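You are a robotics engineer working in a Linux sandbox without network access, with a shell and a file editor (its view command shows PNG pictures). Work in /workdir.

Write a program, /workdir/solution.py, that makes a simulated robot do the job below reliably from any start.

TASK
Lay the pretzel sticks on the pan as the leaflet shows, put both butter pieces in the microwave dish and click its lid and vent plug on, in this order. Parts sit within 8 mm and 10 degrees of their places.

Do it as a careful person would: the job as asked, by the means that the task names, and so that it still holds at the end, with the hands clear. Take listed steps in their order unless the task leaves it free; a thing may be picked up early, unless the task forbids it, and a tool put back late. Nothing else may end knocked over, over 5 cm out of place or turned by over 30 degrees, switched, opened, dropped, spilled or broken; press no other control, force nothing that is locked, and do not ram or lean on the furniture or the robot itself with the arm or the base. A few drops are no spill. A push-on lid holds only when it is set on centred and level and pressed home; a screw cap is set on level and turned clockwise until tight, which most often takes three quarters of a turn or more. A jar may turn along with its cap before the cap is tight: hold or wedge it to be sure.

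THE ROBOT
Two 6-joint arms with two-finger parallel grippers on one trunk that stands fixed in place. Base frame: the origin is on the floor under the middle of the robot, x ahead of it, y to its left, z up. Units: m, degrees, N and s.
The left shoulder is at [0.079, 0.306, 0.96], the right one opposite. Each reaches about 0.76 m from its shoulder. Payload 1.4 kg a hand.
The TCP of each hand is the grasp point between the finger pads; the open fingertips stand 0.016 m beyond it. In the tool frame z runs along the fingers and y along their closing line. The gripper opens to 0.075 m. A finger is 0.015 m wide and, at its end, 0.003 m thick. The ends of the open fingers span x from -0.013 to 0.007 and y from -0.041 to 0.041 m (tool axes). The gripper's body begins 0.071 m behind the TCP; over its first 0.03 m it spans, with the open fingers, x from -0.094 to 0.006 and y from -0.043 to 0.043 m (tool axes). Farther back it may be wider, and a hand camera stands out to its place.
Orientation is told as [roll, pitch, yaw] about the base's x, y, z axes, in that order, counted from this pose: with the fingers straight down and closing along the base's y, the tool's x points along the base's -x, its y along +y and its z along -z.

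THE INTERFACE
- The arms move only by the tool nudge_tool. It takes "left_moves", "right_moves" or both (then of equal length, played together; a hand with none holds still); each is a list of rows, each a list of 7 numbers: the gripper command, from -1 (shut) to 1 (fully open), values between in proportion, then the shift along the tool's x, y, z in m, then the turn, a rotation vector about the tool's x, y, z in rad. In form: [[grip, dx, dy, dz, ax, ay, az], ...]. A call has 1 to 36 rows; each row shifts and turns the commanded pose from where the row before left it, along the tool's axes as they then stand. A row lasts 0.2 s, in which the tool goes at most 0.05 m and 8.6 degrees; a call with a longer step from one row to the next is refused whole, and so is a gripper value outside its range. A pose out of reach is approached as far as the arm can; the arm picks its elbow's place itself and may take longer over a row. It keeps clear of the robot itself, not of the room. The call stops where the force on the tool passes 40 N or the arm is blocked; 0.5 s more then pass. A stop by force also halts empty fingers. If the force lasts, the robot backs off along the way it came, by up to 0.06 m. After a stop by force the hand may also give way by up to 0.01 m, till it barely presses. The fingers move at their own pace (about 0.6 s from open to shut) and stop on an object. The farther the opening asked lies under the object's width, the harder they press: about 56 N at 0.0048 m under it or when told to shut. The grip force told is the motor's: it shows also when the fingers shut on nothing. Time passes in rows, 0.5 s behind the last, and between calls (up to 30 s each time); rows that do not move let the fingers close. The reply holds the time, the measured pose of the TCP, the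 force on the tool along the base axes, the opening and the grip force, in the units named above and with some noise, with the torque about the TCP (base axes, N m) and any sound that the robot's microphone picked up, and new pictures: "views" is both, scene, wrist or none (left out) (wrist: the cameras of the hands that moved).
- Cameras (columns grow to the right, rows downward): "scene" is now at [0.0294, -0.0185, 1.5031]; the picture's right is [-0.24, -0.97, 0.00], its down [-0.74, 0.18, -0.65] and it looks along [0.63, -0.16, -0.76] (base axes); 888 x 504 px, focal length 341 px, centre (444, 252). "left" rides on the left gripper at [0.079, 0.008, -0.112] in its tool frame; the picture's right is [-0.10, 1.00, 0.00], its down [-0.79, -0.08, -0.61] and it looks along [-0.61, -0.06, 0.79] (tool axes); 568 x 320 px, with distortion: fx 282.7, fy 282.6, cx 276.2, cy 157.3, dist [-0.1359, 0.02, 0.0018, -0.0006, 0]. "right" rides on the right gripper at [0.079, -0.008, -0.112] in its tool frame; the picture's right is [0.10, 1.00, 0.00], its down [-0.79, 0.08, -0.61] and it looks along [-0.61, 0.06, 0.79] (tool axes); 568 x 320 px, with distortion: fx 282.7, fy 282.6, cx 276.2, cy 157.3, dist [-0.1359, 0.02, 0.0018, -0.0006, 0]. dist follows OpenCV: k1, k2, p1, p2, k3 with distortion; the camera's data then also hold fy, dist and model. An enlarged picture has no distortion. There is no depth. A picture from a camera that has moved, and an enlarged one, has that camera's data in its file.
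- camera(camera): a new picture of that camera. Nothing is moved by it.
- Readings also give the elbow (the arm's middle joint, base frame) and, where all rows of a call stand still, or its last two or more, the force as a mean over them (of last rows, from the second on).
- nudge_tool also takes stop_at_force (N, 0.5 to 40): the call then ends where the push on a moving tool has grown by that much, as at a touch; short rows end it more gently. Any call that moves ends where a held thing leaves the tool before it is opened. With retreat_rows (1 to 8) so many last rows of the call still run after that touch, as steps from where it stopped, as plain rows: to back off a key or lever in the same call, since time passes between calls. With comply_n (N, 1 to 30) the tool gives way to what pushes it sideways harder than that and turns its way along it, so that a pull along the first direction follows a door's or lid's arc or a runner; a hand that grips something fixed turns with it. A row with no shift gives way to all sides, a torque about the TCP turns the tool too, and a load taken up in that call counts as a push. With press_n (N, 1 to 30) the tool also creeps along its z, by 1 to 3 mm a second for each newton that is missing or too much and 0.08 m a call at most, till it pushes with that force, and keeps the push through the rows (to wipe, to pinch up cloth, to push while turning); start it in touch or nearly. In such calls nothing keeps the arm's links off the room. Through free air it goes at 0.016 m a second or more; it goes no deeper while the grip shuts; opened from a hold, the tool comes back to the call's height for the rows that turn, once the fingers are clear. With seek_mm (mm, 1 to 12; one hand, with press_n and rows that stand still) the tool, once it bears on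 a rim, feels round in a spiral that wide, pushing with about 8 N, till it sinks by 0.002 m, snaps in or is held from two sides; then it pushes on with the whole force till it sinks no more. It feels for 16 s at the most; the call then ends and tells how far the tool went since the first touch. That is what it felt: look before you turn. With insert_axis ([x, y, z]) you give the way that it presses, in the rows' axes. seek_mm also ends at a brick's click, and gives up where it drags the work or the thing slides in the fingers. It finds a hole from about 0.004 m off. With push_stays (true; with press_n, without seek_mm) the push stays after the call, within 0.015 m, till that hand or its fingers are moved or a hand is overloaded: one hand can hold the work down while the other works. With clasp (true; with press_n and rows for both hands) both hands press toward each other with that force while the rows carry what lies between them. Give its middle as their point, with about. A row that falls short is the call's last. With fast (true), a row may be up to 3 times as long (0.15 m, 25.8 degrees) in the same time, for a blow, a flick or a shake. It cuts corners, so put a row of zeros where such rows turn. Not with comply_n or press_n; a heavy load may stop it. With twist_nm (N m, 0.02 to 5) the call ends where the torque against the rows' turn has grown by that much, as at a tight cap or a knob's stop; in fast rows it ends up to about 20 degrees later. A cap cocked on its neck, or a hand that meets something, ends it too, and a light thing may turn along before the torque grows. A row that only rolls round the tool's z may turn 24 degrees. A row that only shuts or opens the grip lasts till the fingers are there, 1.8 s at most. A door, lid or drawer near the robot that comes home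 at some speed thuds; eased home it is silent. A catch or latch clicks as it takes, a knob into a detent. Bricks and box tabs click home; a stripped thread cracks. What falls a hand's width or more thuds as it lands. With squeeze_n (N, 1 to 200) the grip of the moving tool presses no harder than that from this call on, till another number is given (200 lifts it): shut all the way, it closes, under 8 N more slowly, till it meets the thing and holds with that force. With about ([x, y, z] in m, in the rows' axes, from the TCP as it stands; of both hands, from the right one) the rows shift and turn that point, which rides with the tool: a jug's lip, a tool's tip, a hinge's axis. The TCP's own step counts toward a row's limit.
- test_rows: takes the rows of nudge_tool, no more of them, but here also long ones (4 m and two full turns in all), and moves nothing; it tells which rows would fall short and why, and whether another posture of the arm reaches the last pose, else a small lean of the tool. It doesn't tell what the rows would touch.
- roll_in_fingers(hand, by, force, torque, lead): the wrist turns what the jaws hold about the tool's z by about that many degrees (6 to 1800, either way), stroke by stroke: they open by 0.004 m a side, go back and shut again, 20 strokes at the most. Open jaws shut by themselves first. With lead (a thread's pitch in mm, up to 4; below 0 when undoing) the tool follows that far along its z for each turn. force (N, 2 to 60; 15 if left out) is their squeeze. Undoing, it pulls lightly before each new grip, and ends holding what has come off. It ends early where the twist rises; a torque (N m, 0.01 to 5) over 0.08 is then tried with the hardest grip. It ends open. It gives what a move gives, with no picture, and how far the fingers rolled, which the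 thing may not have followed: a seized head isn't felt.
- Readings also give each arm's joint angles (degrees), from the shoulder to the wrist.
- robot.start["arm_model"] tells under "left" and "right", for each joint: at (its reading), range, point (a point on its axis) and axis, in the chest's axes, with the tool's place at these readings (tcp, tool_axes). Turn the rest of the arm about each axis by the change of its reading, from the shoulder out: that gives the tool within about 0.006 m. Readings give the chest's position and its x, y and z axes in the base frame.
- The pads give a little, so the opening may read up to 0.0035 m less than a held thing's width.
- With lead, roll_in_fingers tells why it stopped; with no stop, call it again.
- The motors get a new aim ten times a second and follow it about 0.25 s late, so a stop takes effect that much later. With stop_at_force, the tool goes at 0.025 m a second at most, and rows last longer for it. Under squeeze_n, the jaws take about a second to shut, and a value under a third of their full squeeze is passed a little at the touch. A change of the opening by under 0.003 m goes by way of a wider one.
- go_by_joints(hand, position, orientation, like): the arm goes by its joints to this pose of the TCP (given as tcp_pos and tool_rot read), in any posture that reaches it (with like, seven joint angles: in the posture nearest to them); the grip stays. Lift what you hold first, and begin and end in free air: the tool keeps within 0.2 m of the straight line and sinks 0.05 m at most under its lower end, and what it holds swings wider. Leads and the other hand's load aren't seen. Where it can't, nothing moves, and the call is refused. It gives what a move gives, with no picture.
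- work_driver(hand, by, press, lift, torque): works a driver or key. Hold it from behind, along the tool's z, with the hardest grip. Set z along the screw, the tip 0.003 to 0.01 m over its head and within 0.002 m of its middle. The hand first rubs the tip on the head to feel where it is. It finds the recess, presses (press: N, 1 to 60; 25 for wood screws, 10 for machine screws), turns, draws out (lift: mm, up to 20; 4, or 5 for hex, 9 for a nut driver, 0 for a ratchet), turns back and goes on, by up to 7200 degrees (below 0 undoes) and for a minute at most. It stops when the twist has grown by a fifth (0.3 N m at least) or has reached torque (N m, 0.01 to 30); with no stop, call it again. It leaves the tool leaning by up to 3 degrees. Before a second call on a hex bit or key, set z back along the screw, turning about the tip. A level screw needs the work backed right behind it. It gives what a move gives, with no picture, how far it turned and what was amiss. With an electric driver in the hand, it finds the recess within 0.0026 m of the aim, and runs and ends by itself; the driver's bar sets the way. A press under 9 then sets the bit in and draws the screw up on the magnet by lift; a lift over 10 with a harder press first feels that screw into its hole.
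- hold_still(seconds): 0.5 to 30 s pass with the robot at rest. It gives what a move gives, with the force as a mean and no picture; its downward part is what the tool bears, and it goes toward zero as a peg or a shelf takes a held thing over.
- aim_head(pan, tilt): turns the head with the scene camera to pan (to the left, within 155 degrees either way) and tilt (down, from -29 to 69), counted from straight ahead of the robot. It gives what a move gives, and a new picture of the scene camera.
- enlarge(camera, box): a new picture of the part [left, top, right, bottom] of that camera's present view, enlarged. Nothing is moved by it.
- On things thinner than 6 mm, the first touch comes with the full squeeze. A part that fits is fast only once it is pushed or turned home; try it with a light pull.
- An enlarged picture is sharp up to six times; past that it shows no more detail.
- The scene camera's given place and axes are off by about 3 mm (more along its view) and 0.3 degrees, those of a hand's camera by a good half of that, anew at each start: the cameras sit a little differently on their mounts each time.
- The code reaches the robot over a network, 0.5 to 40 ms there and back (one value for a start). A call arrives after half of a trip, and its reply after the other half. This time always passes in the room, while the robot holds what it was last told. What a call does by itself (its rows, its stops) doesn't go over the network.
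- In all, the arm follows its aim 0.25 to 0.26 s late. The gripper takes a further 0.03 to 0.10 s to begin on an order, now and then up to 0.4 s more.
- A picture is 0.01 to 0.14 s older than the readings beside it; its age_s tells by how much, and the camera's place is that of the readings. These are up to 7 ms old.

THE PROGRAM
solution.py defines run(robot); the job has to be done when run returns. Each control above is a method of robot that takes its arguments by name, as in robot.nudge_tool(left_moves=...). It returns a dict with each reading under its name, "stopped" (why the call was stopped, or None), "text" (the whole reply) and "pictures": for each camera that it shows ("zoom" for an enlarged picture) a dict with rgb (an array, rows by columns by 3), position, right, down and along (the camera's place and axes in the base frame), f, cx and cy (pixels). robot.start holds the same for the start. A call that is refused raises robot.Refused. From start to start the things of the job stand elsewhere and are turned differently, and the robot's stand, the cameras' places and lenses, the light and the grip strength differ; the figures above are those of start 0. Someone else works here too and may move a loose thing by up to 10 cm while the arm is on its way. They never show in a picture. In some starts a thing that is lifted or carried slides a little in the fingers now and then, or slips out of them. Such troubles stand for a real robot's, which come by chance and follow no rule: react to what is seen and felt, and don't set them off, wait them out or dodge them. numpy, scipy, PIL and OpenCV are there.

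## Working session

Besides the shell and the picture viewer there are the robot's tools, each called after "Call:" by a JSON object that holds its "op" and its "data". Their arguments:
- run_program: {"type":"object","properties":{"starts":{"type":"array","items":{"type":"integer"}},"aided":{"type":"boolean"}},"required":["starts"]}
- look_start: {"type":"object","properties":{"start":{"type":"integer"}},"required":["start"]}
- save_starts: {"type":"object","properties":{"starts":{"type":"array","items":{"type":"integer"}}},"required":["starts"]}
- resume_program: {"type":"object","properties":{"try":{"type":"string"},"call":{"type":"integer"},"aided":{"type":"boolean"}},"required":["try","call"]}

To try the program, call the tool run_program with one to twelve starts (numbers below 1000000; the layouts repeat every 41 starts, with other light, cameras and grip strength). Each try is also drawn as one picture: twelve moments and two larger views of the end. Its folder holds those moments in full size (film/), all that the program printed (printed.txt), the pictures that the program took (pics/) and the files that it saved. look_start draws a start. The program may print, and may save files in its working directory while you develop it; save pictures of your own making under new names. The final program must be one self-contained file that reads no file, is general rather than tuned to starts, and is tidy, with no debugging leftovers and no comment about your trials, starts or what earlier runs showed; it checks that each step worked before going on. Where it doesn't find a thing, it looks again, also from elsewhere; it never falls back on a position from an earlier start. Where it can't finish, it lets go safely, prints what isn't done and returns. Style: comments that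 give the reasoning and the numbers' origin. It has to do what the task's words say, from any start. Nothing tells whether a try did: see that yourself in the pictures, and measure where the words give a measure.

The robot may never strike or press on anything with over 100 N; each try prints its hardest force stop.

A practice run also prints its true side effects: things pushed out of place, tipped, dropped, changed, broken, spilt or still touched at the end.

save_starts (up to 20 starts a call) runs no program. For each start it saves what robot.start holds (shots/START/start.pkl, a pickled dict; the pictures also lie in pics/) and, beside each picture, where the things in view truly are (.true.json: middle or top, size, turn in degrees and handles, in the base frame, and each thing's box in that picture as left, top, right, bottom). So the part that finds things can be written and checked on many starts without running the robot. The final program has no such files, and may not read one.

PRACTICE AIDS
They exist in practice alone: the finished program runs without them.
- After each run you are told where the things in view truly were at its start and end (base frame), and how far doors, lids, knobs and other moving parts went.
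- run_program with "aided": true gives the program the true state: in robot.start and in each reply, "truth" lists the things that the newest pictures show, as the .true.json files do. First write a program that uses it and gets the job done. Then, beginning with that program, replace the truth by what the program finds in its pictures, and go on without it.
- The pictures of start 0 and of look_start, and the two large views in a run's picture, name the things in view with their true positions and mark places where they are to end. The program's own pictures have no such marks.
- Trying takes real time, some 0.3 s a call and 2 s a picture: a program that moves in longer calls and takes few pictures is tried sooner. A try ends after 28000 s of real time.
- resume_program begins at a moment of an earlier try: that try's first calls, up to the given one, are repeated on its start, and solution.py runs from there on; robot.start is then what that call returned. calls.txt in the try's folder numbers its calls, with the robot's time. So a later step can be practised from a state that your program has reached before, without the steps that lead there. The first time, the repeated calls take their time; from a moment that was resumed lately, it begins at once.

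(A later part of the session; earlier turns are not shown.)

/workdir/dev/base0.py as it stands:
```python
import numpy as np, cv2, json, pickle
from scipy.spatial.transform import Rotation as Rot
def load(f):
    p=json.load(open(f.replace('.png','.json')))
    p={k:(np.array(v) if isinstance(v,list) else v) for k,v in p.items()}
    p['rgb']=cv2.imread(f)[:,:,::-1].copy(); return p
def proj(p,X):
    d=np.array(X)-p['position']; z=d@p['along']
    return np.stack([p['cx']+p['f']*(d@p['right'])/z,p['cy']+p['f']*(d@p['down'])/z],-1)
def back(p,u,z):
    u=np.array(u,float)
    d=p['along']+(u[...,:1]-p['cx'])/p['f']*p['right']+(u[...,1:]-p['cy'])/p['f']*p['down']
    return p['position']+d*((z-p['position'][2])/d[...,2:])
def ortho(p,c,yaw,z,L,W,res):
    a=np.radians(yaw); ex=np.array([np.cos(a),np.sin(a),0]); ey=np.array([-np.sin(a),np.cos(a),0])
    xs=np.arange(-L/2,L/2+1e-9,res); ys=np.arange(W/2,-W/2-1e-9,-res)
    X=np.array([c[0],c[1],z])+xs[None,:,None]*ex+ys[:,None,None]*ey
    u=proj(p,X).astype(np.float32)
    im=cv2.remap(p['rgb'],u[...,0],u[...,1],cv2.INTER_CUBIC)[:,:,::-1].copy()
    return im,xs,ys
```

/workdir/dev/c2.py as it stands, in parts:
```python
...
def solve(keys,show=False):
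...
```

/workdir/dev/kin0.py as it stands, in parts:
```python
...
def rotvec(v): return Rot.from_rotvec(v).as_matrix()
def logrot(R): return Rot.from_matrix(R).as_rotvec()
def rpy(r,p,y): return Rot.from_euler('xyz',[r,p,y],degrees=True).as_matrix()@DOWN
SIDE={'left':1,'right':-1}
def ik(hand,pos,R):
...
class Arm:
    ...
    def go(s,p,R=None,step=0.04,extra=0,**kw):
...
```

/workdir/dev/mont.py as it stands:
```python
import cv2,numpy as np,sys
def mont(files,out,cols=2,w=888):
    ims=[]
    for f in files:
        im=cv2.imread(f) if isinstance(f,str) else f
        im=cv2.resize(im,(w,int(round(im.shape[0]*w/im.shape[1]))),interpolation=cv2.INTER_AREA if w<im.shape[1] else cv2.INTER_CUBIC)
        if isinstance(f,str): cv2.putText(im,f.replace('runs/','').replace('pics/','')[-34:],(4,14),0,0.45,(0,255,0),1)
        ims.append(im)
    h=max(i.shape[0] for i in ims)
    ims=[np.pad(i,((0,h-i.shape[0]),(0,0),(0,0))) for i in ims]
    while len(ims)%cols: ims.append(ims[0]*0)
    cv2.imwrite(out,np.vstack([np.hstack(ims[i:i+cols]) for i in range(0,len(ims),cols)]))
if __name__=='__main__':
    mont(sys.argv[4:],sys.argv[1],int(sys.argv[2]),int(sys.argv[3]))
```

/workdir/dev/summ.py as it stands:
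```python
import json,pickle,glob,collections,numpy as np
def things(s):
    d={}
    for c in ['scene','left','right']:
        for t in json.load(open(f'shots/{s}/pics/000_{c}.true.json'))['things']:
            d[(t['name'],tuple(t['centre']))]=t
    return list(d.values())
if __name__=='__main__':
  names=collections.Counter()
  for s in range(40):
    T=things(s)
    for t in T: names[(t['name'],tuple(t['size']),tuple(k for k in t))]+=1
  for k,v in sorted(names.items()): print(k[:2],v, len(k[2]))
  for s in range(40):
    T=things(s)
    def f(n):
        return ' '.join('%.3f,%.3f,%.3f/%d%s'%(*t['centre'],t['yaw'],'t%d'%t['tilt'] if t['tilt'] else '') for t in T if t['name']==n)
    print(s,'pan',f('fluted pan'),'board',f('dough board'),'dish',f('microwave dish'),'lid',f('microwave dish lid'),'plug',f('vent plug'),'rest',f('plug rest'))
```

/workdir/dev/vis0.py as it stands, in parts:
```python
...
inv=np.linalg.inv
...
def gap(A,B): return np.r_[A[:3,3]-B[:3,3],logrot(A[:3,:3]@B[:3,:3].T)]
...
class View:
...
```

```bash
cd /workdir; python3 dev/c3.py | tail -n +10
```

```text
['off', 'cam', 'Base'] 31927 floor 2244 [0.78 1.01 0.83 0.19 0.26 0.18] [ 93.48 155.32  17.23  41.33   2.19  13.22]
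['off', 'cam', 'Cam'] 54336 floor 2431 [1.76 1.53 1.44 0.43 0.43 0.3 ] [ 93.65 156.57  14.85  41.71   2.22  10.48]
['off', 'cam', 'Base', 'Cam'] 31792 floor 2243 [0.8  1.02 0.83 0.18 0.25 0.18] [ 93.48 155.32  17.23  41.33   2.19  13.22]
['off', 'cam', 'Base', 'back'] 18235 floor 2230 [0.76 0.64 0.68 0.18 0.22 0.13] [ 93.41 155.    17.5   41.24   2.19  13.49]
['off', 'cam', 'Base', 'back', 'sag'] 17120 floor 2231 [0.74 0.6  0.66 0.15 0.23 0.13] [ 93.27 154.76  17.54  41.18   2.19  13.55]
['off', 'cam', 'Base', 'back', 'sag', 'gs'] 9034 floor 2239 [0.69 0.53 0.65 0.14 0.2  0.12] [ 93.04 154.5   17.23  41.11   2.18  13.25]
['off', 'cam', 'Base', 'lin', 'sag', 'gs'] 9359 floor 2241 [0.74 0.57 0.57 0.13 0.21 0.13] [ 93.01 154.51  17.24  41.11   2.18  13.25]
['off', 'cam', 'Base', 'lin', 'back', 'sag', 'gs'] 7832 floor 2230 [0.63 0.5  0.59 0.13 0.21 0.12] [ 92.97 154.42  17.37  41.09   2.18  13.32]
['off', 'cam', 'Base', 'back', 'sag', 'gs', 'gain'] 8188 floor 2242 [0.72 0.52 0.72 0.12 0.23 0.13] [ 92.25 153.2   16.64  40.76   2.16  12.71]
['off', 'cam', 'Base', 'back', 'sag', 'gs', 'Link'] 8304 floor 2225 [0.7  0.51 0.63 0.14 0.22 0.12] [ 86.85 144.17  19.41  38.37   2.05  15.63]
['off', 'cam', 'Base', 'back', 'sag', 'gs', 'Cam'] 8999 floor 2239 [0.69 0.54 0.65 0.14 0.2  0.12] [ 93.04 154.49  17.23  41.1    2.18  13.25]
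['off', 'cam', 'Base', 'back', 'sag', 'gs', 'twist'] 8282 floor 2231 [0.75 0.52 0.62 0.13 0.2  0.14] [ 93.14 154.61  17.19  41.14   2.18  13.18]
['off', 'cam', 'Base', 'back', 'sag', 'gs', 'sin'] 7435 floor 2242 [0.69 0.59 0.6  0.12 0.24 0.13] [ 91.82 152.51  16.9   40.57   2.16  12.98]
['off', 'cam', 'Base', 'back', 'lin', 'sag', 'gs', 'sin', 'sin2', 'twist', 'Cam', 'Link'] 4692 floor 2221 [0.61 0.4  0.51 0.12 0.22 0.12] [ 86.9  144.17  18.09  38.37   2.05  14.29]
['off', 'cam', 'Base', 'sag', 'back', 'gs'] 9034 floor 2239 [0.69 0.53 0.65 0.14 0.2  0.12] [ 93.04 154.5   17.23  41.11   2.18  13.25]
[[-0.21 -0.58  1.03  0.02 -1.72  0.45  0.89 -0.02 -1.73 -0.73 -0.73  0.47  0.91  0.41 -0.07  0.36 -0.49  0.17  0.53 -0.03  0.05 -0.44 -0.73 -0.26 -0.03 -0.05 -0.26 -0.38  0.02  0.19 -0.02]
 [-0.04 -0.55  0.38 -0.92 -0.43 -0.17  0.68 -0.37  0.16 -0.12  0.33 -1.16 -0.67 -0.07 -0.24 -0.31 -0.17 -0.03  0.33 -0.52  0.15 -1.88 -0.77 -0.03  0.05 -0.09 -0.18  0.22  0.09  0.23 -0.02]
 [-0.23  0.09 -0.1  -0.09 -1.35  0.52  1.43  0.06 -0.38 -0.3  -0.01 -0.01 -0.13  0.4   0.45  0.64 -0.24  0.18  0.13  0.14  0.55  2.04 -0.95 -0.1  -0.1  -0.02 -0.16 -0.27  0.06  0.03  0.21]
 [-0.05 -0.66  0.67  1.02 -0.45 -0.19 -0.56 -0.35 -1.32  0.89  0.74 -0.14  1.42 -0.07 -0.77  0.22 -0.23 -0.04  0.56 -0.33  0.92 -1.92 -0.56 -0.29 -0.22 -0.18 -0.82 -0.55  0.    0.04 -0.53]
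 [-0.31  0.28  0.08 -3.29 -1.29  1.84 -0.87 -0.42  0.17  0.39 -0.84 -0.85 -1.92 -0.03 -0.41  0.37 -1.1   0.25 -0.01  0.54 -0.7  -1.72 -0.7   0.21 -0.01 -0.38 -0.67  0.05  3.85  0.06 -0.26]
 [ 0.14  0.21  0.05  0.44  0.97 -0.56 -0.96 -0.12 -0.02  0.71  0.04 -0.13  0.31  0.44 -0.7  -0.03 -0.64  0.11  0.25 -0.25  0.27 -0.28 -0.75 -0.11 -0.09 -0.17 -0.29  0.21  0.09  0.01  0.23]
 [-0.09  0.3   0.43 -0.78 -0.46  2.    1.02  0.2  -2.1   0.43  1.32  0.23 -0.51  0.38 -0.31  0.06 -0.72  0.07  0.22 -0.57  0.66 -1.28 -0.94 -0.19 -0.02 -0.01 -0.33  0.02 -0.02  0.21  0.29]
 [ 0.21 -0.36  0.09  1.12  0.76 -0.16  0.65  0.49  1.26  0.24 -1.18 -0.78  1.61  0.02  0.14 -0.04 -0.34  0.16  0.38  0.93  0.29  3.89 -0.73 -0.23 -0.12 -0.22 -0.45  0.23  0.26 -0.1   0.27]]
[49. 46. 69. 51. 92. 43.] [ 0.11  0.39 -0.05  0.01 -0.25  0.  ] [ 0.27  0.05 -0.01] [-0.08  0.09 -0.03 -0.1   0.07 -0.11]
[56. 53. 64. 51. 91. 70.] [ 0.31  0.78 -0.61 -0.01 -0.13  0.5 ] [ 0.26  0.08 -0.02] [-0.01  0.07  0.02 -0.1   0.11 -0.09]
[60. 50. 60. 57. 91. 31.] [ 0.22 -0.64 -0.92  0.7  -0.09 -0.15] [ 0.23  0.04 -0.01] [-0.03  0.15 -0.01 -0.06 -0.04 -0.  ]
[ 54.  53.  62.  59. 108.  27.] [-0.01  1.05 -0.76  0.58  0.25  0.07] [ 0.06 -0.1   0.02] [-0.03  0.03 -0.07 -0.03 -0.17 -0.15]
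[61. 53. 61. 49. 92. 42.] [ 0.23 -0.59 -0.38 -0.2  -0.21  0.4 ] [ 0.34  0.04 -0.02] [ 0.01  0.13 -0.02 -0.11 -0.05 -0.04]
[55. 59. 50. 66. 86. 77.] [-0.18  0.35  0.42 -0.25 -0.45  0.31] [ 0.09  0.13 -0.01] [ 0.05  0.09  0.01 -0.1   0.1  -0.18]
[ 58.  61.  53.  44. 101.  49.] [ 0.23  0.4   0.41 -0.39  0.05 -0.55] [ 0.45 -0.01 -0.02] [-0.02 -0.    0.07 -0.05 -0.04  0.11]
[54. 30. 82. 47. 84. 10.] [-0.21 -0.51 -0.2   0.85 -0.39 -0.15] [ 0.4   0.06 -0.01] [-0.03  0.19 -0.12 -0.09 -0.01 -0.05]
[44. 41. 70. 46. 81. 10.] [-0.07  0.06  0.37 -0.57 -0.41 -0.11] [ 0.45  0.08 -0.02] [ 0.1   0.11 -0.09 -0.04  0.16 -0.06]
[58. 50. 49. 72. 92. 22.] [ 0.05  0.51 -0.69  0.5   0.08  0.59] [ 0.12  0.02 -0.  ] [-0.06  0.07 -0.05 -0.06 -0.01 -0.18]
[ 64.  36.  84.  36. 100.  19.] [ 0.17 -0.8   0.    0.26  0.23 -0.42] [ 0.49 -0.04  0.  ] [-0.03 -0.   -0.09  0.04 -0.01  0.16]
[ 62.  52.  69.  42. 108.  58.] [-0.32  0.88 -0.68  0.22  0.3   0.19] [ 0.37 -0.07 -0.01] [-0.01 -0.07  0.03  0.02 -0.13 -0.02]
[44. 46. 46. 71. 85. -6.] [-0.02  0.87  0.03  0.25 -0.04 -0.23] [ 0.32  0.03 -0.  ] [ 0.06  0.1   0.01 -0.03  0.08 -0.03]
[ 44.  48.  58.  61.  70. -23.] [ 0.3   1.21 -0.82  0.33 -0.24 -0.14] [ 0.24  0.11 -0.02] [ 0.25  0.04 -0.13 -0.05  0.22 -0.03]
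[ 51.  28. 112.  19.  96.  46.] [ 0.43 -0.81  0.67 -0.66  0.49  0.74] [ 0.44  0.02 -0.02] [-0.12  0.16 -0.12 -0.06  0.02 -0.07]
[63. 46. 66. 38. 98. 38.] [ 0.18  0.52 -0.   -0.24  0.27 -0.45] [ 0.62 -0.01 -0.02] [-0.08 -0.05 -0.05 -0.01  0.03  0.05]
[ 57.  32.  80.  47. 103.  53.] [ 0.02 -0.73  0.11  0.69  0.29  0.35] [ 0.43 -0.03 -0.01] [ 0.11 -0.01  0.01  0.05  0.03 -0.12]
[54. 37. 82. 40. 78. -3.] [-0.18  0.56 -0.45  0.12 -0.08 -0.19] [ 0.41  0.08 -0.02] [-0.62 -1.27  0.81  0.92 -0.49  0.18]
[44. 62. 39. 76. 81. -9.] [-0.1  -0.35  0.6  -0.13  0.17 -0.2 ] [-0.    0.06 -0.01] [ 0.12 -0.75  0.11  0.85  0.3  -0.09]
[ 59.  54.  68.  39. 104.  26.] [-0.01  1.3  -1.6   0.49  0.11  0.1 ] [ 0.37 -0.07  0.01] [-0.06 -0.01 -0.02  0.02  0.    0.13]
```

```bash
cd /workdir; cat >> dev/kin0.py <<'E'
def pose(p=(0,0,0),R=np.eye(3)):
    T=np.eye(4); T[:3,:3]=R; T[:3,3]=p; return T
def apply(T,X): return np.asarray(X)@T[:3,:3].T+T[:3,3]
def chain(h,q):
    s=SIDE[h]; pts=np.array([[.06,0,0],[.08,0,0],[.08,0,.264],[.325,0,.324],[.325,0,.25],[.325,0,.25]])+[0,.3*s,.96]
    ax=np.array([[0,0,-s],[0,1,0],[0,1,0],[0,1,0],[s,0,0],[0,0,s]]); T=np.eye(4);P=[];A=[]
    for p,a,d in zip(pts,ax,np.radians(q-[0,0,90,90,90,0])):
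        P.append(apply(T,p));A.append(T[:3,:3]@a);R=rotvec(a*d);T=T@pose(p-R@p,R)
    return np.array(P),np.array(A),T@pose([.281,.3*s,1.0437],np.diag([-1,1,-1]))
def qof(A):
    q=np.array(A.r[A.hand+'_joint angles'])[[0,1,3,4,5,6]]; P,X,T=chain(A.hand,q)
    J=np.vstack([np.cross(X,T[:3,3]-P).T,X.T]); w=np.array([1e4]*3+[1/.001]*3); e=np.r_[A.p-T[:3,3],logrot(A.R@T[:3,:3].T)]*w; J=J*w[:,None]
    return q+np.degrees(np.linalg.solve(J.T@J+np.eye(6)/.0007**2,J.T@e))
E
cat > dev/e2.py <<'E'
def run(robot):
    np.set_printoptions(precision=2,suppress=True,linewidth=200,sign=' ',floatmode='fixed')
    log=[]; A=Arm(robot,'right',log); f=open('j.txt','w')
    for p,R in (([.38,-.35,.83],rpy(0,-15,0)),([.55,-.3,.83],rpy(0,-25,0))):
        A.go(p,R); q0=ik('right',A.cp,A.cR)[0]; print(q0,file=f)
        for a in list(np.arange(0,1.6,.15))+[1.5,0]+list(np.arange(-.3,-1.7,-.15))+[5,5,-5,-5,2,-2]:
            d=a*np.array([.4,1,1,.7,.5,.7]); T=chain('right',q0+d)[2]
            r=A.go(T[:3,3],T[:3,:3]); q=qof(A); print('%5.2f'%a,q-q0,q0+d-q,r['right_contact_force'],file=f)
    for g in (.5,0,-.5,-1):
        A.grip=g; r=A.go(A.cp,views='wrist')
    r=robot.enlarge(camera='right',box=[0,0,568,320]); print({k:v if k!='rgb' else v.shape for k,v in r['pictures']['zoom'].items()})
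    r=robot.enlarge(camera='right',box=[140,40,420,200]); print({k:v if k!='rgb' else v.shape for k,v in r['pictures']['zoom'].items()})
    L=Arm(robot,'left',log); L.go([.2,.52,1.0],rpy(0,0,30))
    A.grip=0; A.go([.33,-.1,1.0],rpy(0,-15,0))
    robot.aim_head(pan=0,tilt=50)
    for R in (rpy(0,-35,0),rpy(35,0,90),rpy(-30,0,90),rotvec([0,-.9,0])@rpy(0,0,90),rotvec([0,-.9,0])@rpy(0,-80,90),rotvec([0,.9,0])@rpy(0,-80,90)):
        if ik('right',np.array([.33,0,1.1]),R)[0] is None: continue
        A.go([.33,0,1.1],R); log.append(robot.enlarge(camera='scene',box=[244,120,684,370]))
    pickle.dump(log,open('log.pkl','wb'))
E
cat dev/kin0.py dev/e2.py > solution.py
```

```text
(no output)
```

Call:
{"op": "run_program", "data": {"starts": [30], "aided": true}}

```text
start 30: the program ran to its end; ended at 67 s after 79 calls; force stops 0; side effects: none; picture: runs/008_start30/film.png
truly, at the start (base frame, m): fluted pan middle [0.635, -0.012, 0.734], turned -89.0 degrees; salted pretzel stick middle [0.565, 0.472, 0.751], turned 2.0 degrees; rye pretzel stick middle [0.571, 0.284, 0.751], turned 1.0 degrees; salted pretzel stick middle [0.57, 0.425, 0.751], turned 1.0 degrees; rye pretzel stick middle [0.562, 0.378, 0.751], turned 3.0 degrees; salted pretzel stick middle [0.567, 0.237, 0.751], turned 3.0 degrees; rye pretzel stick middle [0.577, 0.19, 0.751], turned 1.0 degrees; salted pretzel stick middle [0.572, 0.331, 0.751], turned 1.0 degrees; microwave dish middle [0.59, -0.305, 0.748], turned -90.0 degrees; whole butter stick middle [0.437, -0.352, 0.741], turned 85.0 degrees; half butter stick middle [0.513, -0.278, 0.747], turned 69.0 degrees; microwave dish lid middle [0.7, -0.306, 0.737], turned -85.0 degrees; vent plug middle [0.438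, -0.175, 0.736], turned 100.0 degrees; plug rest middle [0.477, -0.11, 0.731], turned -90.0 degrees; butter board middle [0.49, -0.305, 0.728], turned -90.0 degrees; dough board middle [0.569, 0.331, 0.732], turned -88.0 degrees
truly, at the end (base frame, m): fluted pan middle [0.635, -0.012, 0.734], turned -89.0 degrees; salted pretzel stick middle [0.565, 0.472, 0.751], turned 2.0 degrees; rye pretzel stick middle [0.571, 0.284, 0.751], turned 1.0 degrees; salted pretzel stick middle [0.57, 0.425, 0.751], turned 1.0 degrees; rye pretzel stick middle [0.562, 0.378, 0.751], turned 3.0 degrees; salted pretzel stick middle [0.567, 0.237, 0.751], turned 3.0 degrees; rye pretzel stick middle [0.577, 0.19, 0.751], turned 1.0 degrees; salted pretzel stick middle [0.572, 0.331, 0.751], turned 1.0 degrees; microwave dish middle [0.59, -0.305, 0.748], turned -90.0 degrees; half butter stick middle [0.513, -0.278, 0.747], turned 68.0 degrees; microwave dish lid middle [0.7, -0.306, 0.737], turned -85.0 degrees; vent plug middle [0.438, -0.175, 0.736], turned 100.0 degrees; plug rest middle [0.477, -0.11, 0.731], turned -90.0 degrees
{'position': array([ 0.44, -0.31,  0.91]), 'right': array([-0.10,  0.99, -0.04]), 'down': array([ 0.38,  0.08,  0.92]), 'along': array([ 0.92,  0.07, -0.39]), 'f': 224.6, 'cx': 272.7, 'cy': 158.5, 'age_s': 0.026, 'rgb': (319, 568, 3)}
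{'position': array([ 0.44, -0.31,  0.91]), 'right': array([-0.10,  0.99, -0.04]), 'down': array([ 0.38,  0.08,  0.92]), 'along': array([ 0.92,  0.07, -0.39]), 'f': 530.6, 'cx': 275.3, 'cy': 235.9, 'age_s': 0.036, 'rgb': (319, 568, 3)}
```

```bash
cd /workdir; D=runs/008_start30; cat $D/j.txt | tr -d '[],' | sed 's/ 0\./ ./g; s/-0\./-./g; s/  */ /g'; tail -13 $D/log.txt; python3 dev/mont.py pics/a.png 3 600 $(ls $D/pics/*_right.png | tail -3|head -1) $D/pics/*zoom.png
```

```text
 -8.90 16.37 121.03 27.77 87.71 -8.60
 .00 .17 -.44 -.01 -.06 .51 .29 -.17 .44 .01 .06 -.51 -.29 -.1 -.1 1.1
 .15 .13 -.46 .34 -.19 .47 .31 -.07 .61 -.19 .29 -.39 -.20 -1.5 .6 .6
 .30 .19 -.25 .39 .12 .50 .29 -.07 .55 -.09 .09 -.35 -.08 -.9 .4 1.0
 .45 .20 .01 .45 .34 .50 .29 -.02 .44 -.00 -.03 -.27 .03 -.4 .9 .3
 .60 .21 .02 .70 .15 .50 .29 .03 .58 -.10 .27 -.20 .13 -1.3 .1 .9
 .75 .25 .11 .68 .55 .51 .29 .05 .64 .07 -.02 -.13 .23 -.1 .3 .6
 .90 .28 .31 .78 .55 .51 .30 .08 .59 .12 .08 -.06 .33 .4 -.2 1.0
 1.05 .30 .53 .89 .64 .58 .60 .12 .52 .16 .09 -.06 .13 -.7 -.8 1.5
 1.20 .30 .59 1.13 .72 .50 .60 .18 .61 .07 .12 .10 .24 -.2 1.1 .6
 1.35 .32 .71 1.34 .73 .62 .69 .22 .64 .01 .21 .05 .25 -3.6 1.0 1.3
 1.50 .25 .86 1.65 .81 .61 .66 .35 .64 -.15 .24 .14 .39 -2.8 .4 2.0
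 1.50 .48 .92 1.67 .91 .70 .81 .12 .58 -.17 .14 .05 .24 -1.1 -.3 .7
 .00 .09 .82 .39 .46 .20 .21 -.09 -.82 -.39 -.46 -.20 -.21 .4 .5 -2.3
-.30 .04 .35 -.08 .15 .19 -.10 -.16 -.65 -.22 -.36 -.34 -.11 4.1 -.3 -2.1
-.45 -.17 .16 -.33 .01 -.13 -.12 -.01 -.61 -.12 -.32 -.09 -.20 4.6 .1 -.7
-.60 -.04 .14 -.40 -.28 .00 -.11 -.20 -.74 -.20 -.14 -.30 -.31 2.3 -.2 -2.6
-.75 -.03 -.06 -.51 -.34 -.29 -.49 -.27 -.69 -.24 -.18 -.08 -.03 1.4 -.4 -2.6
-.90 -.12 -.15 -.54 -.58 -.32 -.52 -.24 -.75 -.36 -.05 -.13 -.11 1.3 .3 -1.1
-1.05 -.17 -.39 -.62 -.56 -.39 -.53 -.25 -.66 -.43 -.18 -.14 -.21 1.1 -.9 -1.3
-1.20 -.23 -.39 -.85 -.59 -.39 -.51 -.25 -.81 -.35 -.25 -.21 -.33 -.2 .3 -1.3
-1.35 -.21 -.44 -1.08 -.71 -.38 -.53 -.33 -.91 -.27 -.24 -.30 -.41 .1 -.1 -1.4
-1.50 -.42 -.69 -1.13 -.95 -.69 -.69 -.18 -.81 -.37 -.10 -.06 -.36 2.2 .1 -1.8
-1.65 -.41 -.89 -1.23 -.95 -.61 -.68 -.25 -.76 -.42 -.20 -.21 -.48 1.8 .5 -1.1
 5.00 2.15 4.31 4.77 3.44 2.37 3.49 -.15 .69 .23 .06 .13 .01 1.6 -2.3 .5
 5.00 2.12 4.35 4.87 3.41 2.29 3.47 -.12 .65 .13 .09 .21 .03 -.4 -1.3 1.5
-5.00 -1.49 -4.24 -5.00 -2.86 -2.11 -2.89 -.51 -.76 -.00 -.64 -.39 -.61 .4 .1 -1.6
-5.00 -1.50 -4.23 -5.01 -2.87 -2.11 -2.89 -.50 -.77 .01 -.63 -.39 -.61 -.3 .0 -1.8
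 2.00 .67 1.34 1.49 1.33 .69 1.10 .13 .66 .51 .07 .31 .30 .2 .1 3.2
-2.00 -.21 -1.15 -2.22 -.68 -.43 -.89 -.59 -.85 .22 -.72 -.57 -.51 2.0 .0 -2.4
 .00 41.13 84.14 29.73 90.00 -.00
 .00 .09 -.27 -.66 .68 -.01 -.10 -.09 .27 .66 -.68 .01 .10 -5.0 -.6 .5
 .15 .12 -.30 -.47 .32 -.02 -.09 -.06 .45 .62 -.21 .09 .20 .6 -.3 1.0
 .30 .13 -.25 .05 .15 .01 .20 -.01 .55 .25 .06 .14 .01 -2.5 -1.0 .1
 .45 .13 -.22 .19 .18 .01 .20 .05 .67 .26 .14 .21 .12 -3.3 .0 1.5
 .60 .17 .07 .26 .47 .11 .21 .07 .53 .34 -.05 .19 .21 -.6 -.5 .8
 .75 .17 .06 .57 .28 .19 .57 .13 .69 .18 .25 .18 -.05 4.2 -.2 1.0
 .90 .21 .17 .65 .57 .10 .49 .15 .73 .25 .06 .35 .14 -1.0 -.4 .8
 1.05 .21 .41 .87 .75 .10 .49 .21 .64 .18 -.02 .43 .24 1.7 .3 -.5
 1.20 .24 .43 1.18 .71 .22 .79 .24 .77 .02 .13 .38 .05 -3.0 .4 1.1
 1.35 .55 .56 1.35 .87 .67 .83 -.01 .79 .00 .08 .00 .12 -.7 -.4 .6
 1.50 .57 .67 1.56 .87 .61 .80 .03 .83 -.06 .18 .14 .25 -5.2 .0 .7
 1.50 .62 .67 1.56 .87 .68 .88 -.02 .83 -.06 .18 .07 .17 -1.9 -.3 1.7
 .00 .31 .66 .19 .41 .19 .42 -.31 -.66 -.19 -.41 -.19 -.42 1.4 .7 -2.3
-.30 .06 .51 .07 -.23 -.09 -.02 -.18 -.81 -.37 .02 -.06 -.19 .6 .7 -1.8
-.45 .03 .47 .04 -.24 -.00 .01 -.21 -.92 -.49 -.08 -.22 -.33 -.8 .6 -2.9
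-.60 -.05 .18 -.50 -.50 -.09 .01 -.19 -.78 -.10 .08 -.21 -.43 2.1 .5 -2.9
-.75 -.18 .09 -.53 -.84 -.30 -.38 -.12 -.84 -.22 .31 -.08 -.15 5.7 .6 .2
-.90 -.19 .14 -.74 -.54 -.30 -.38 -.17 -1.04 -.16 -.09 -.15 -.25 -3.6 -.1 -2.1
-1.05 -.29 .10 -.73 -.64 -.30 -.38 -.13 -1.15 -.32 -.09 -.23 -.35 .6 .1 -1.5
-1.20 -.39 -.25 -.90 -.90 -.59 -.70 -.09 -.95 -.30 .06 -.01 -.14 1.5 .6 -1.2
-1.35 -.41 -.27 -.93 -.90 -.49 -.71 -.13 -1.08 -.42 -.04 -.19 -.24 -1.7 .0 -1.5
-1.50 -.35 -.54 -1.22 -1.12 -.43 -.68 -.25 -.96 -.28 .07 -.32 -.37 .2 -.7 -.9
-1.65 -.40 -.55 -1.23 -1.11 -.59 -.70 -.26 -1.10 -.42 -.04 -.23 -.45 .8 1.0 -2.1
 5.00 1.51 4.01 4.54 2.63 2.00 3.30 .49 .99 .46 .87 .50 .20 -5.0 -.3 2.2
 5.00 1.53 4.00 4.55 2.65 2.00 3.31 .47 1.00 .45 .85 .50 .19 -.9 -.3 2.5
-5.00 -1.96 -4.31 -4.02 -3.42 -2.41 -3.50 -.04 -.69 -.98 -.08 -.09 -.00 .3 .0 -3.3
-5.00 -1.93 -4.29 -4.04 -3.44 -2.32 -3.43 -.07 -.71 -.96 -.06 -.18 -.07 .4 -.1 -1.5
 2.00 .70 1.27 1.87 1.28 .70 1.30 .10 .73 .13 .12 .30 .10 1.8 -.1 .7
-2.00 -.38 -.97 -1.54 -1.13 -.71 -.92 -.42 -1.03 -.46 -.27 -.29 -.48 -1.1 .4 -1.1
r 47.8 [ 0.53 -0.30  0.80] err [ 3.20  0.00  6.40] [ 0.30 -1.00  0.10] F [1.8, -0.1, 0.7] 0.075  0.9s
r 48.7 [ 0.57 -0.31  0.86] err [ -5.50   3.30 -11.70] [-0.00  1.70 -0.10] F [-1.1, 0.4, -1.1] 0.075  0.6s
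r 49.6 [ 0.57 -0.31  0.86] err [ -3.30   3.10 -10.50] [ 0.00  1.20 -0.20] F [1.9, 1.3, -1.3] 0.0561  2.2s
r 50.6 [ 0.57 -0.31  0.86] err [-3.20  3.20 -9.20] [ 0.00  1.30 -0.20] F [-0.8, 0.2, -1.0] 0.038  1.1s
r 51.5 [ 0.57 -0.31  0.86] err [-1.60  3.00 -8.40] [ 0.00  0.80 -0.20] F [4.3, 0.4, -0.3] 0.0189  1.1s
r 52.4 [ 0.57 -0.31  0.86] err [-1.50  2.90 -8.40] [ 0.00  0.80 -0.20] F [2.5, -0.4, -0.7] 0.0  1.1s
l 54.0 [ 0.20  0.52  1.00] err [ 1.20  2.70 -1.10] [ 0.30  0.10 -0.10] F [3.2, 3.9, 1.9] 0.075  1.1s
r 56.3 [ 0.33 -0.10  1.00] err [-1.10 -0.10 -5.40] [-0.20  0.40  0.30] F [-0.8, -2.1, -1.8] 0.038  1.9s
r 58.7 [ 0.33  0.00  1.10] err [-0.70  0.40  0.90] [ 0.50 -0.00  0.30] F [-0.1, -3.0, -2.5] 0.038  0.9s
r 60.6 [ 0.33  0.00  1.10] err [ 0.90 -2.10 -0.40] [ 25.10  -2.60 -38.50] F [-2.3, -3.8, -3.4] 0.038  1.3s
r 61.6 [ 0.33  0.00  1.10] err [-0.50 -1.90 -2.40] [ 30.00  11.50 -34.00] F [-1.5, -5.8, -5.3] 0.038  0.6s
r 64.1 [ 0.33  0.00  1.10] err [-0.90 -0.20 -1.50] [ 29.80  11.60 -34.40] F [-1.0, 1.7, 2.0] 0.038  1.5s
r 67.4 [ 0.33  0.00  1.10] err [-1.40 -1.20 -3.60] [ 28.80  11.50 -34.50] F [-2.2, 0.6, 1.7] 0.038  2.1s
```

View /workdir/pics/a.png

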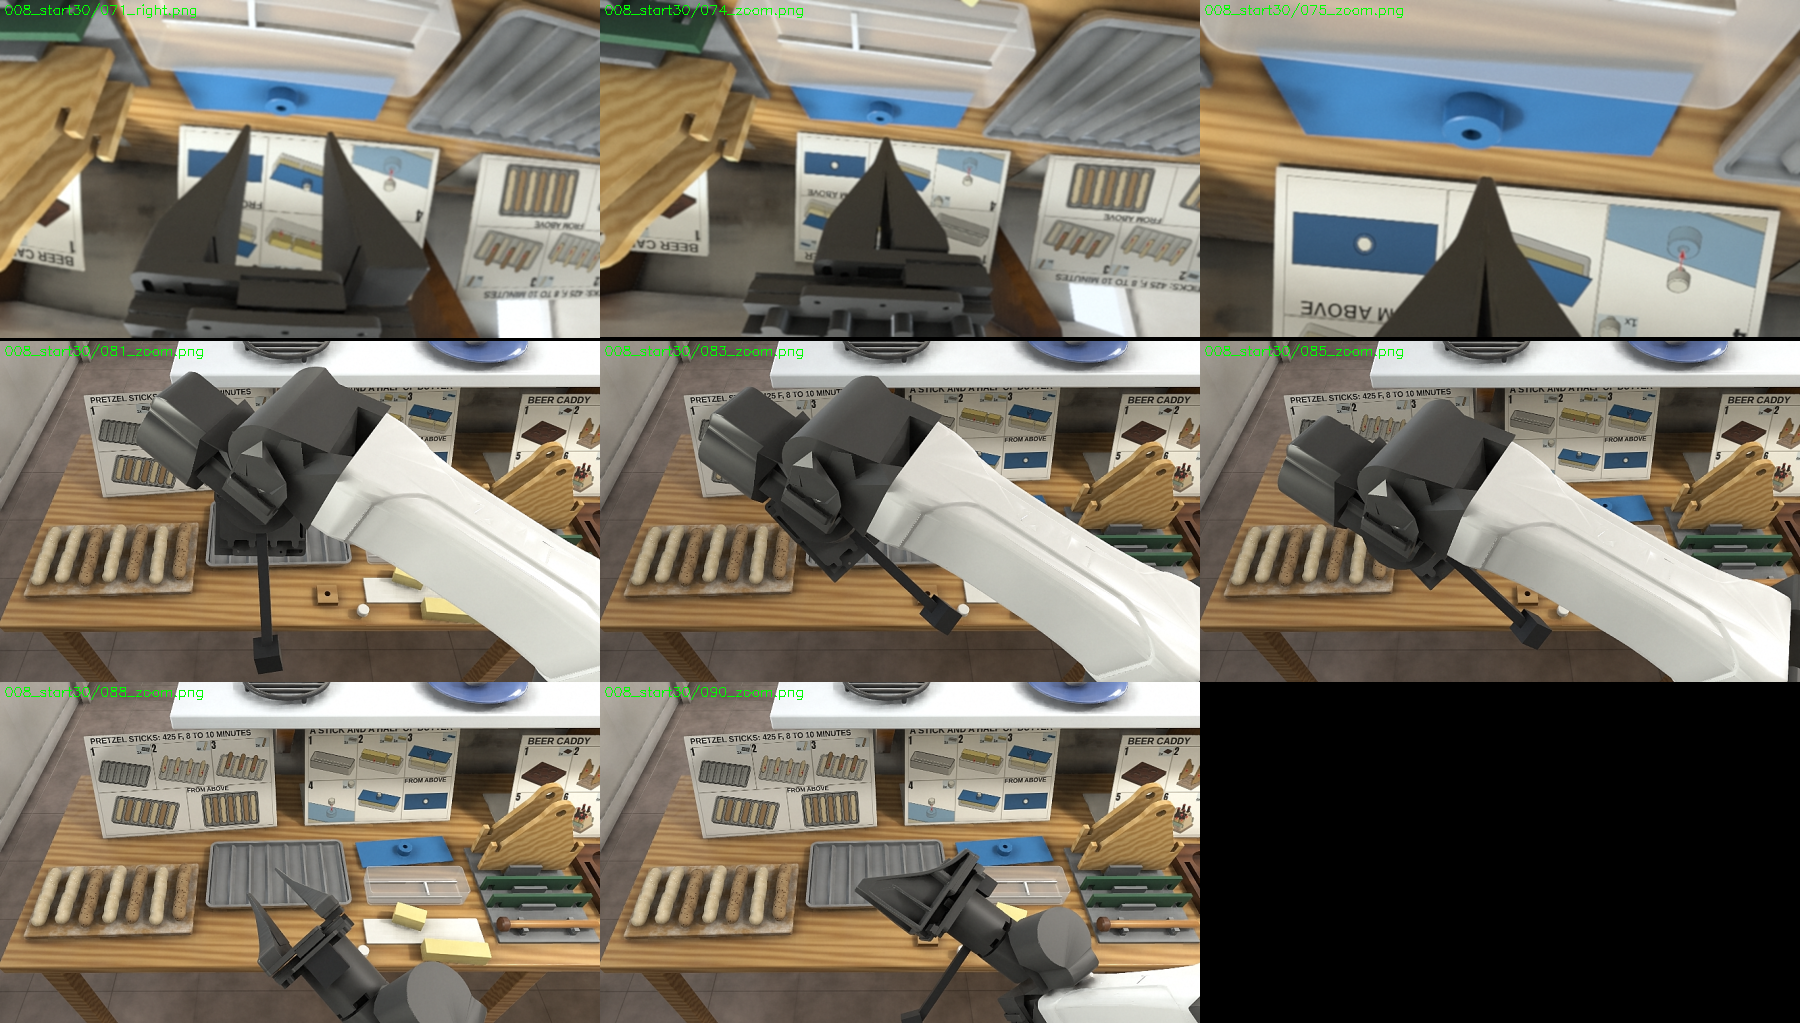

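```bash
cd /workdir; cat > dev/k1.py <<'E'
from kin0 import *
import types
np.set_printoptions(precision=2,suppress=True,linewidth=200)
for s in (14,17,8,0):
  L=pickle.load(open(f'runs/007_start{s}/log.pkl','rb'))
  for h in SIDE:
    D=[];Tq=[];S=[];qp=None
    for r in L:
        if r.get('hand')!=h: continue
        A=types.SimpleNamespace(hand=h,r=r,p=np.array(r[h+'_tcp_pos']),R=rpy(*r[h+'_tool_rot'])); q=qof(A); P,X,T=chain(h,q)
        J=np.vstack([np.cross(X,T[:3,3]-P).T,X.T]); 
        if qp is not None: D.append(ik(h,r['cp'],r['cR'])[0]-q); Tq.append(J.T@np.r_[r[h+'_contact_force'],r[h+'_wrist_torque']]); S.append(np.sign(q-qp))
        qp=q
    D=np.array(D);Tq=np.array(Tq);S=np.array(S); b=(D*S).mean(0)
    print(s,h[0],'K',(-(np.radians(D)*Tq).sum(0)/(np.radians(D)**2).sum(0)).round(),'band',b,'sd',(D-b*S).std(0),'mean',(D-b*S).mean(0))
L=pickle.load(open(f'runs/008_start30/log.pkl','rb'))
print(set(k for r in L for k in r if not k.startswith(('left_','right_'))))
print([r['text'].split('\n')[16:] for r in L if r.get('clock')==60.6][0])
E
python3 dev/k1.py
cat > dev/col.py <<'E'
from base0 import *
from summ import things
import collections
np.set_printoptions(precision=2,suppress=True,linewidth=200)
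C=collections.defaultdict(list)
for s in range(40):
    p=load(f'shots/{s}/pics/000_scene.png'); T=things(s); r=[t for t in T if t['name']=='plug rest'][0]['centre']
    l=np.log(p['rgb']+8.); tone=np.dstack([l[...,1],l[...,0]-l[...,1],l[...,1]-l[...,2]])
    def at(X):
        u=proj(p,X).astype(int); return np.median(tone[np.clip(u[:,1],0,503),np.clip(u[:,0],0,887)],0)
    w=at([[r[0]+x,r[1]+y,.725] for x in np.arange(-.05,.03,.004) for y in np.arange(-.1,.6,.01)]); C['wood abs'].append(w)
    C['floor'].append(at([[r[0]-.1,r[1]+y,.725] for y in np.arange(0,.4,.01)])-w)
    for t in T:
        a=np.radians(t['yaw']); d=np.array([np.cos(a),np.sin(a),0])
        c=at([[*t['centre'][:2],t['centre'][2]+t['size'][2]*.4]+d*k*t['size'][0]+np.cross(d,[0,0,j*t['size'][1]]) for k in np.linspace(-.3,.3,19) for j in (-.2,0,.2)])-w
        C[t['name']].append(c)
for k,v in C.items(): print(k.ljust(22),*np.percentile(v,[10,50,90],axis=0).T)
out=[]
for h in ('left','right'):
    ims=np.array([cv2.imread(f'shots/{s}/pics/000_{h}.png') for s in range(40)]); m=np.median(ims,0).astype(np.uint8)
    cv2.imwrite(f'dev/med_{h}.png',m); out.append(cv2.resize(m[90:320,60:500],None,fx=2,fy=2,interpolation=cv2.INTER_CUBIC))
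cv2.imwrite('pics/a.png',np.hstack(out))
E
python3 dev/col.py
```

```text
14 l K [ 65. -26.  96. -56.  -2.   5.] band [0.14 0.55 0.28 0.19 0.21 0.23] sd [0.12 0.53 0.44 0.33 0.23 0.17] mean [ 0.01  0.   -0.06 -0.03 -0.16 -0.07]
14 r K [ 17. -20.  78. -61.   2.  10.] band [0.12 0.54 0.33 0.18 0.23 0.28] sd [0.09 0.39 0.48 0.32 0.16 0.11] mean [ 0.09  0.04 -0.    0.01 -0.06 -0.02]
17 l K [ 30. -11.  46. -41.   2.  14.] band [0.15 0.3  0.2  0.12 0.32 0.23] sd [0.12 0.64 0.74 0.42 0.13 0.18] mean [ 0.02  0.11 -0.17  0.1  -0.09 -0.08]
17 r K [ 18. -14.  61. -59.   1.   8.] band [0.13 0.31 0.4  0.26 0.26 0.27] sd [0.14 0.58 0.48 0.3  0.18 0.14] mean [-0.01  0.39 -0.42  0.12 -0.13 -0.12]
8 l K [ 22. -22.  80.   8. -12.  10.] band [ 0.17  0.38 -0.02  0.22  0.22  0.22] sd [0.17 0.55 0.55 0.39 0.16 0.3 ] mean [ 0.05  0.14 -0.2   0.07 -0.02  0.03]
8 r K [  1. -24.  70. -71.  -1.   5.] band [0.2  0.45 0.39 0.24 0.35 0.3 ] sd [0.21 0.35 0.43 0.26 0.19 0.19] mean [-0.02  0.24 -0.35  0.09 -0.01 -0.06]
0 l K [ 39. -35.  81. -42.   5.  -7.] band [0.16 0.66 0.42 0.02 0.28 0.31] sd [0.15 0.56 0.6  0.43 0.23 0.2 ] mean [ 0.   -0.08 -0.08  0.03 -0.1   0.01]
0 r K [ 19. -16.  50. -51.  -0.   8.] band [0.1  0.53 0.35 0.32 0.33 0.27] sd [0.13 0.56 0.55 0.3  0.27 0.18] mean [ 0.05  0.46 -0.56  0.18 -0.12 -0.07]
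{"right joints allow a turn about the tool's z of", 'stopped', 'truth', 'cR', 'right hand out of reach, approached as far as the arm can', 'chest position', 'chest axes', 'head pan, tilt', 'pictures', "left joints allow a turn about the tool's z of", 'hand', 'text', 'clock', '2.02 times; it has an f, cx and cy of its own', 'cp'}
['right_elbow: [0.137, -0.1779, 1.1928]', 'right hand out of reach, approached as far as the arm can: row 7 (row 7: joint 4 at its end (1 is at the shoulder); short by 0.002 m and 8.0 degrees)', "right joints allow a turn about the tool's z of: [110.0, -130.0]", 'chest position: [-0.0, 0.0001, 0.9601]', 'chest axes: [[1.0, 0.0, 0.0], [0.0, 1.0, 0.0], [0.0, 0.0, 1.0]]', 'head pan, tilt: [-0.1, 50.0]']
wood abs               [4.51 4.74 4.95] [0.19 0.23 0.27] [0.35 0.41 0.45]
floor                  [-0.81 -0.4  -0.31] [-0.23 -0.11 -0.1 ] [-0.41 -0.31 -0.29]
fluted pan             [-0.09  0.02  0.16] [-0.27 -0.25 -0.24] [-0.44 -0.41 -0.39]
salted pretzel stick   [0.25 0.39 0.5 ] [-0.18 -0.16 -0.15] [-0.25 -0.22 -0.19]
rye pretzel stick      [-0.17 -0.02  0.08] [-0.07 -0.06 -0.04] [-0.15 -0.12 -0.09]
microwave dish         [-0.77 -0.13  0.3 ] [-0.25 -0.21 -0.17] [-0.42 -0.36 -0.33]
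whole butter stick     [-0.02  0.49  0.69] [-0.19 -0.16 -0.14] [-0.16 -0.04 -0.  ]
half butter stick      [0.36 0.54 0.7 ] [-0.18 -0.16 -0.15] [-0.06 -0.03 -0.01]
microwave dish lid     [-0.79 -0.47 -0.01] [-0.8  -0.27 -0.24] [-0.77 -0.42 -0.38]
vent plug              [0.37 0.56 0.72] [-0.24 -0.23 -0.2 ] [-0.39 -0.37 -0.33]
plug rest              [-0.06  0.1   0.25] [-0.03 -0.01  0.02] [-0.04 -0.02  0.02]
dough board            [-0.21 -0.02  0.13] [-0.13 -0.11 -0.09] [-0.21 -0.18 -0.16]
butter board           [0.18 0.41 0.61] [-0.23 -0.19 -0.16] [-0.37 -0.21 -0.04]
```

View /workdir/pics/a.png

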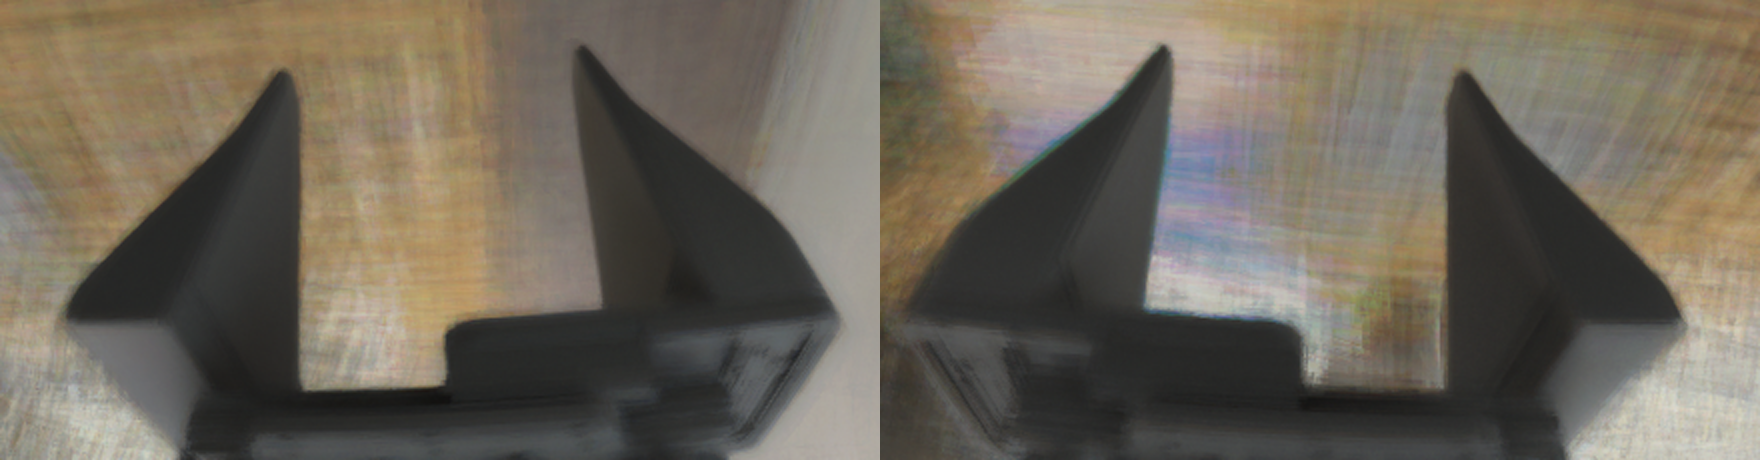

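```bash
cd /workdir; cat > dev/f1.py <<'E'
from vis0 import *
from kin0 import rpy
np.set_printoptions(precision=1)
for h in ('left','right'):
    M=[]
    for s in range(40):
        st=pickle.load(open(f'shots/{s}/start.pkl','rb')); v=View(st['pictures'][h]); M.append(inv(pose(st[h+'_tcp_pos'],rpy(*st[h+'_tool_rot'])))@v.T)
    Tm=np.mean(M,0); print(h,Tm[:3,3]*1e3,np.round(np.std([gap(m,M[0]) for m in M],0)*U,2).tolist())
    K=np.array([[v.f[0],0,v.c[0]],[0,v.f[1],v.c[1]],[0,0,1]])
    def hit(u,ax,val):
        d=Tm[:3,:3]@np.r_[cv2.undistortPoints(np.array([[u]],float),K,v.dist)[0,0],1]; return (Tm[:3,3]+d*(val-Tm[ax,3])/d[ax])*1e3
    g=cv2.imread(f'dev/med_{h}.png')[:,:,1].astype(float)
    if h=='right': continue
    for sg,x0,x1 in ((-1,80,260),(1,300,500)):
        print('finger',sg)
        for y in [113,115,118,122,126,128,131,135,140,146,154,164,176,190,205,225,245]:
            row=g[y,x0:x1]; k=np.where(row<92)[0]
            if len(k)<2 or (sg==1 and y>240): continue
            a=k[0]-(92-row[k[0]])/(row[k[0]-1]-row[k[0]])+x0; b=k[-1]+(92-row[k[-1]])/(row[k[-1]+1]-row[k[-1]])+x0
            o,i=(a,b) if sg<0 else (b,a)
            print(y,'outer',hit([o,y],0,.005),'inner',hit([i,y],1,sg*.0375))
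    print([hit([60+x/2,90+y/2],1,-.0375) for x,y in ((284,72),(262,125),(205,225),(160,320))])
    print(hit([60+582/2,90+45/2],2,.016),hit([60+283/2,90+70/2],2,.016))
E
python3 dev/f1.py; python3 -c "
import cv2,numpy as np
a=cv2.imread('runs/008_start30/pics/090_zoom.png')[230:400,360:600];b=cv2.imread('runs/008_start30/pics/088_zoom.png')[260:430,330:570]
cv2.imwrite('pics/a.png',cv2.resize(np.hstack([a,b]),None,fx=3,fy=3,interpolation=cv2.INTER_CUBIC))"
```

```text
left [  79.     7.7 -113.7] [0.5, 0.48, 0.27, 0.06, 0.06, 0.06]
finger -1
126 outer [  5.  -41.9  14.7] inner [  5.4 -37.5  13.2]
128 outer [  5.  -42.8  12.8] inner [  3.2 -37.5  14.7]
131 outer [  5.  -43.3   9.9] inner [  0.9 -37.5  15.4]
135 outer [  5.  -43.9   6.2] inner [ -1.3 -37.5  14.7]
140 outer [  5.  -44.1   1.7] inner [ -5.1 -37.5  15.4]
146 outer [  5.  -45.   -3.3] inner [ -7.5 -37.5  13. ]
154 outer [  5.  -46.4  -9.5] inner [-10.9 -37.5  10.1]
164 outer [  5.  -48.8 -16.7] inner [-13.8 -37.5   4.9]
176 outer [  5.  -52.5 -24.5] inner [-17.9 -37.5  -0.3]
190 outer [  5.  -55.4 -32.9] inner [-22.9 -37.5  -6. ]
205 outer [  5.  -58.9 -41.1] inner [-26.8 -37.5 -13.2]
225 outer [  5.  -63.4 -50.9] inner [-32.4 -37.5 -21.9]
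245 outer [  5.  -64.2 -59.9] inner [-37.7 -37.5 -30.5]
finger 1
113 outer [ 5.  87.4  8.3] inner [ 4.2 37.5 16.4]
115 outer [ 5.  87.6  6.2] inner [ 1.5 37.5 19. ]
118 outer [ 5.  85.6  3.4] inner [-0.2 37.5 18.7]
122 outer [ 5.  83.2 -0.2] inner [-2.1 37.5 17.6]
126 outer [ 5.  44.3  1.1] inner [-4.2 37.5 16.9]
128 outer [ 5.  79.8 -5.2] inner [-5.3 37.5 16.7]
131 outer [ 5.  77.8 -7.6] inner [-6.9 37.5 16.2]
135 outer [ 5.  45.7 -7. ] inner [-8.8 37.5 14.9]
140 outer [  5.   46.6 -11.1] inner [-10.4  37.5  12.5]
146 outer [  5.   48.7 -16. ] inner [-12.5  37.5   9.8]
154 outer [  5.   51.1 -22. ] inner [-15.3  37.5   6.3]
164 outer [  5.   54.4 -29. ] inner [-18.8  37.5   2.1]
176 outer [  5.   57.5 -36.6] inner [-22.1  37.5  -3.9]
190 outer [  5.   59.6 -44.5] inner [-25.7  37.5 -10.7]
205 outer [  5.   61.4 -52.1] inner [-29.1  37.5 -17.9]
225 outer [  5.   61.6 -60.8] inner [-33.7  37.5 -27. ]
[array([  7.4, -37.5,  10.1]), array([  7.8, -37.5, -13.3]), array([ 13.3, -37.5, -48.9]), array([ 14.9, -37.5, -69.1])]
[ 4.5 40.1 16. ] [  4.6 -39.8  16. ]
right [  79.    -7.7 -113.4] [0.52, 0.54, 0.21, 0.05, 0.06, 0.06]
```

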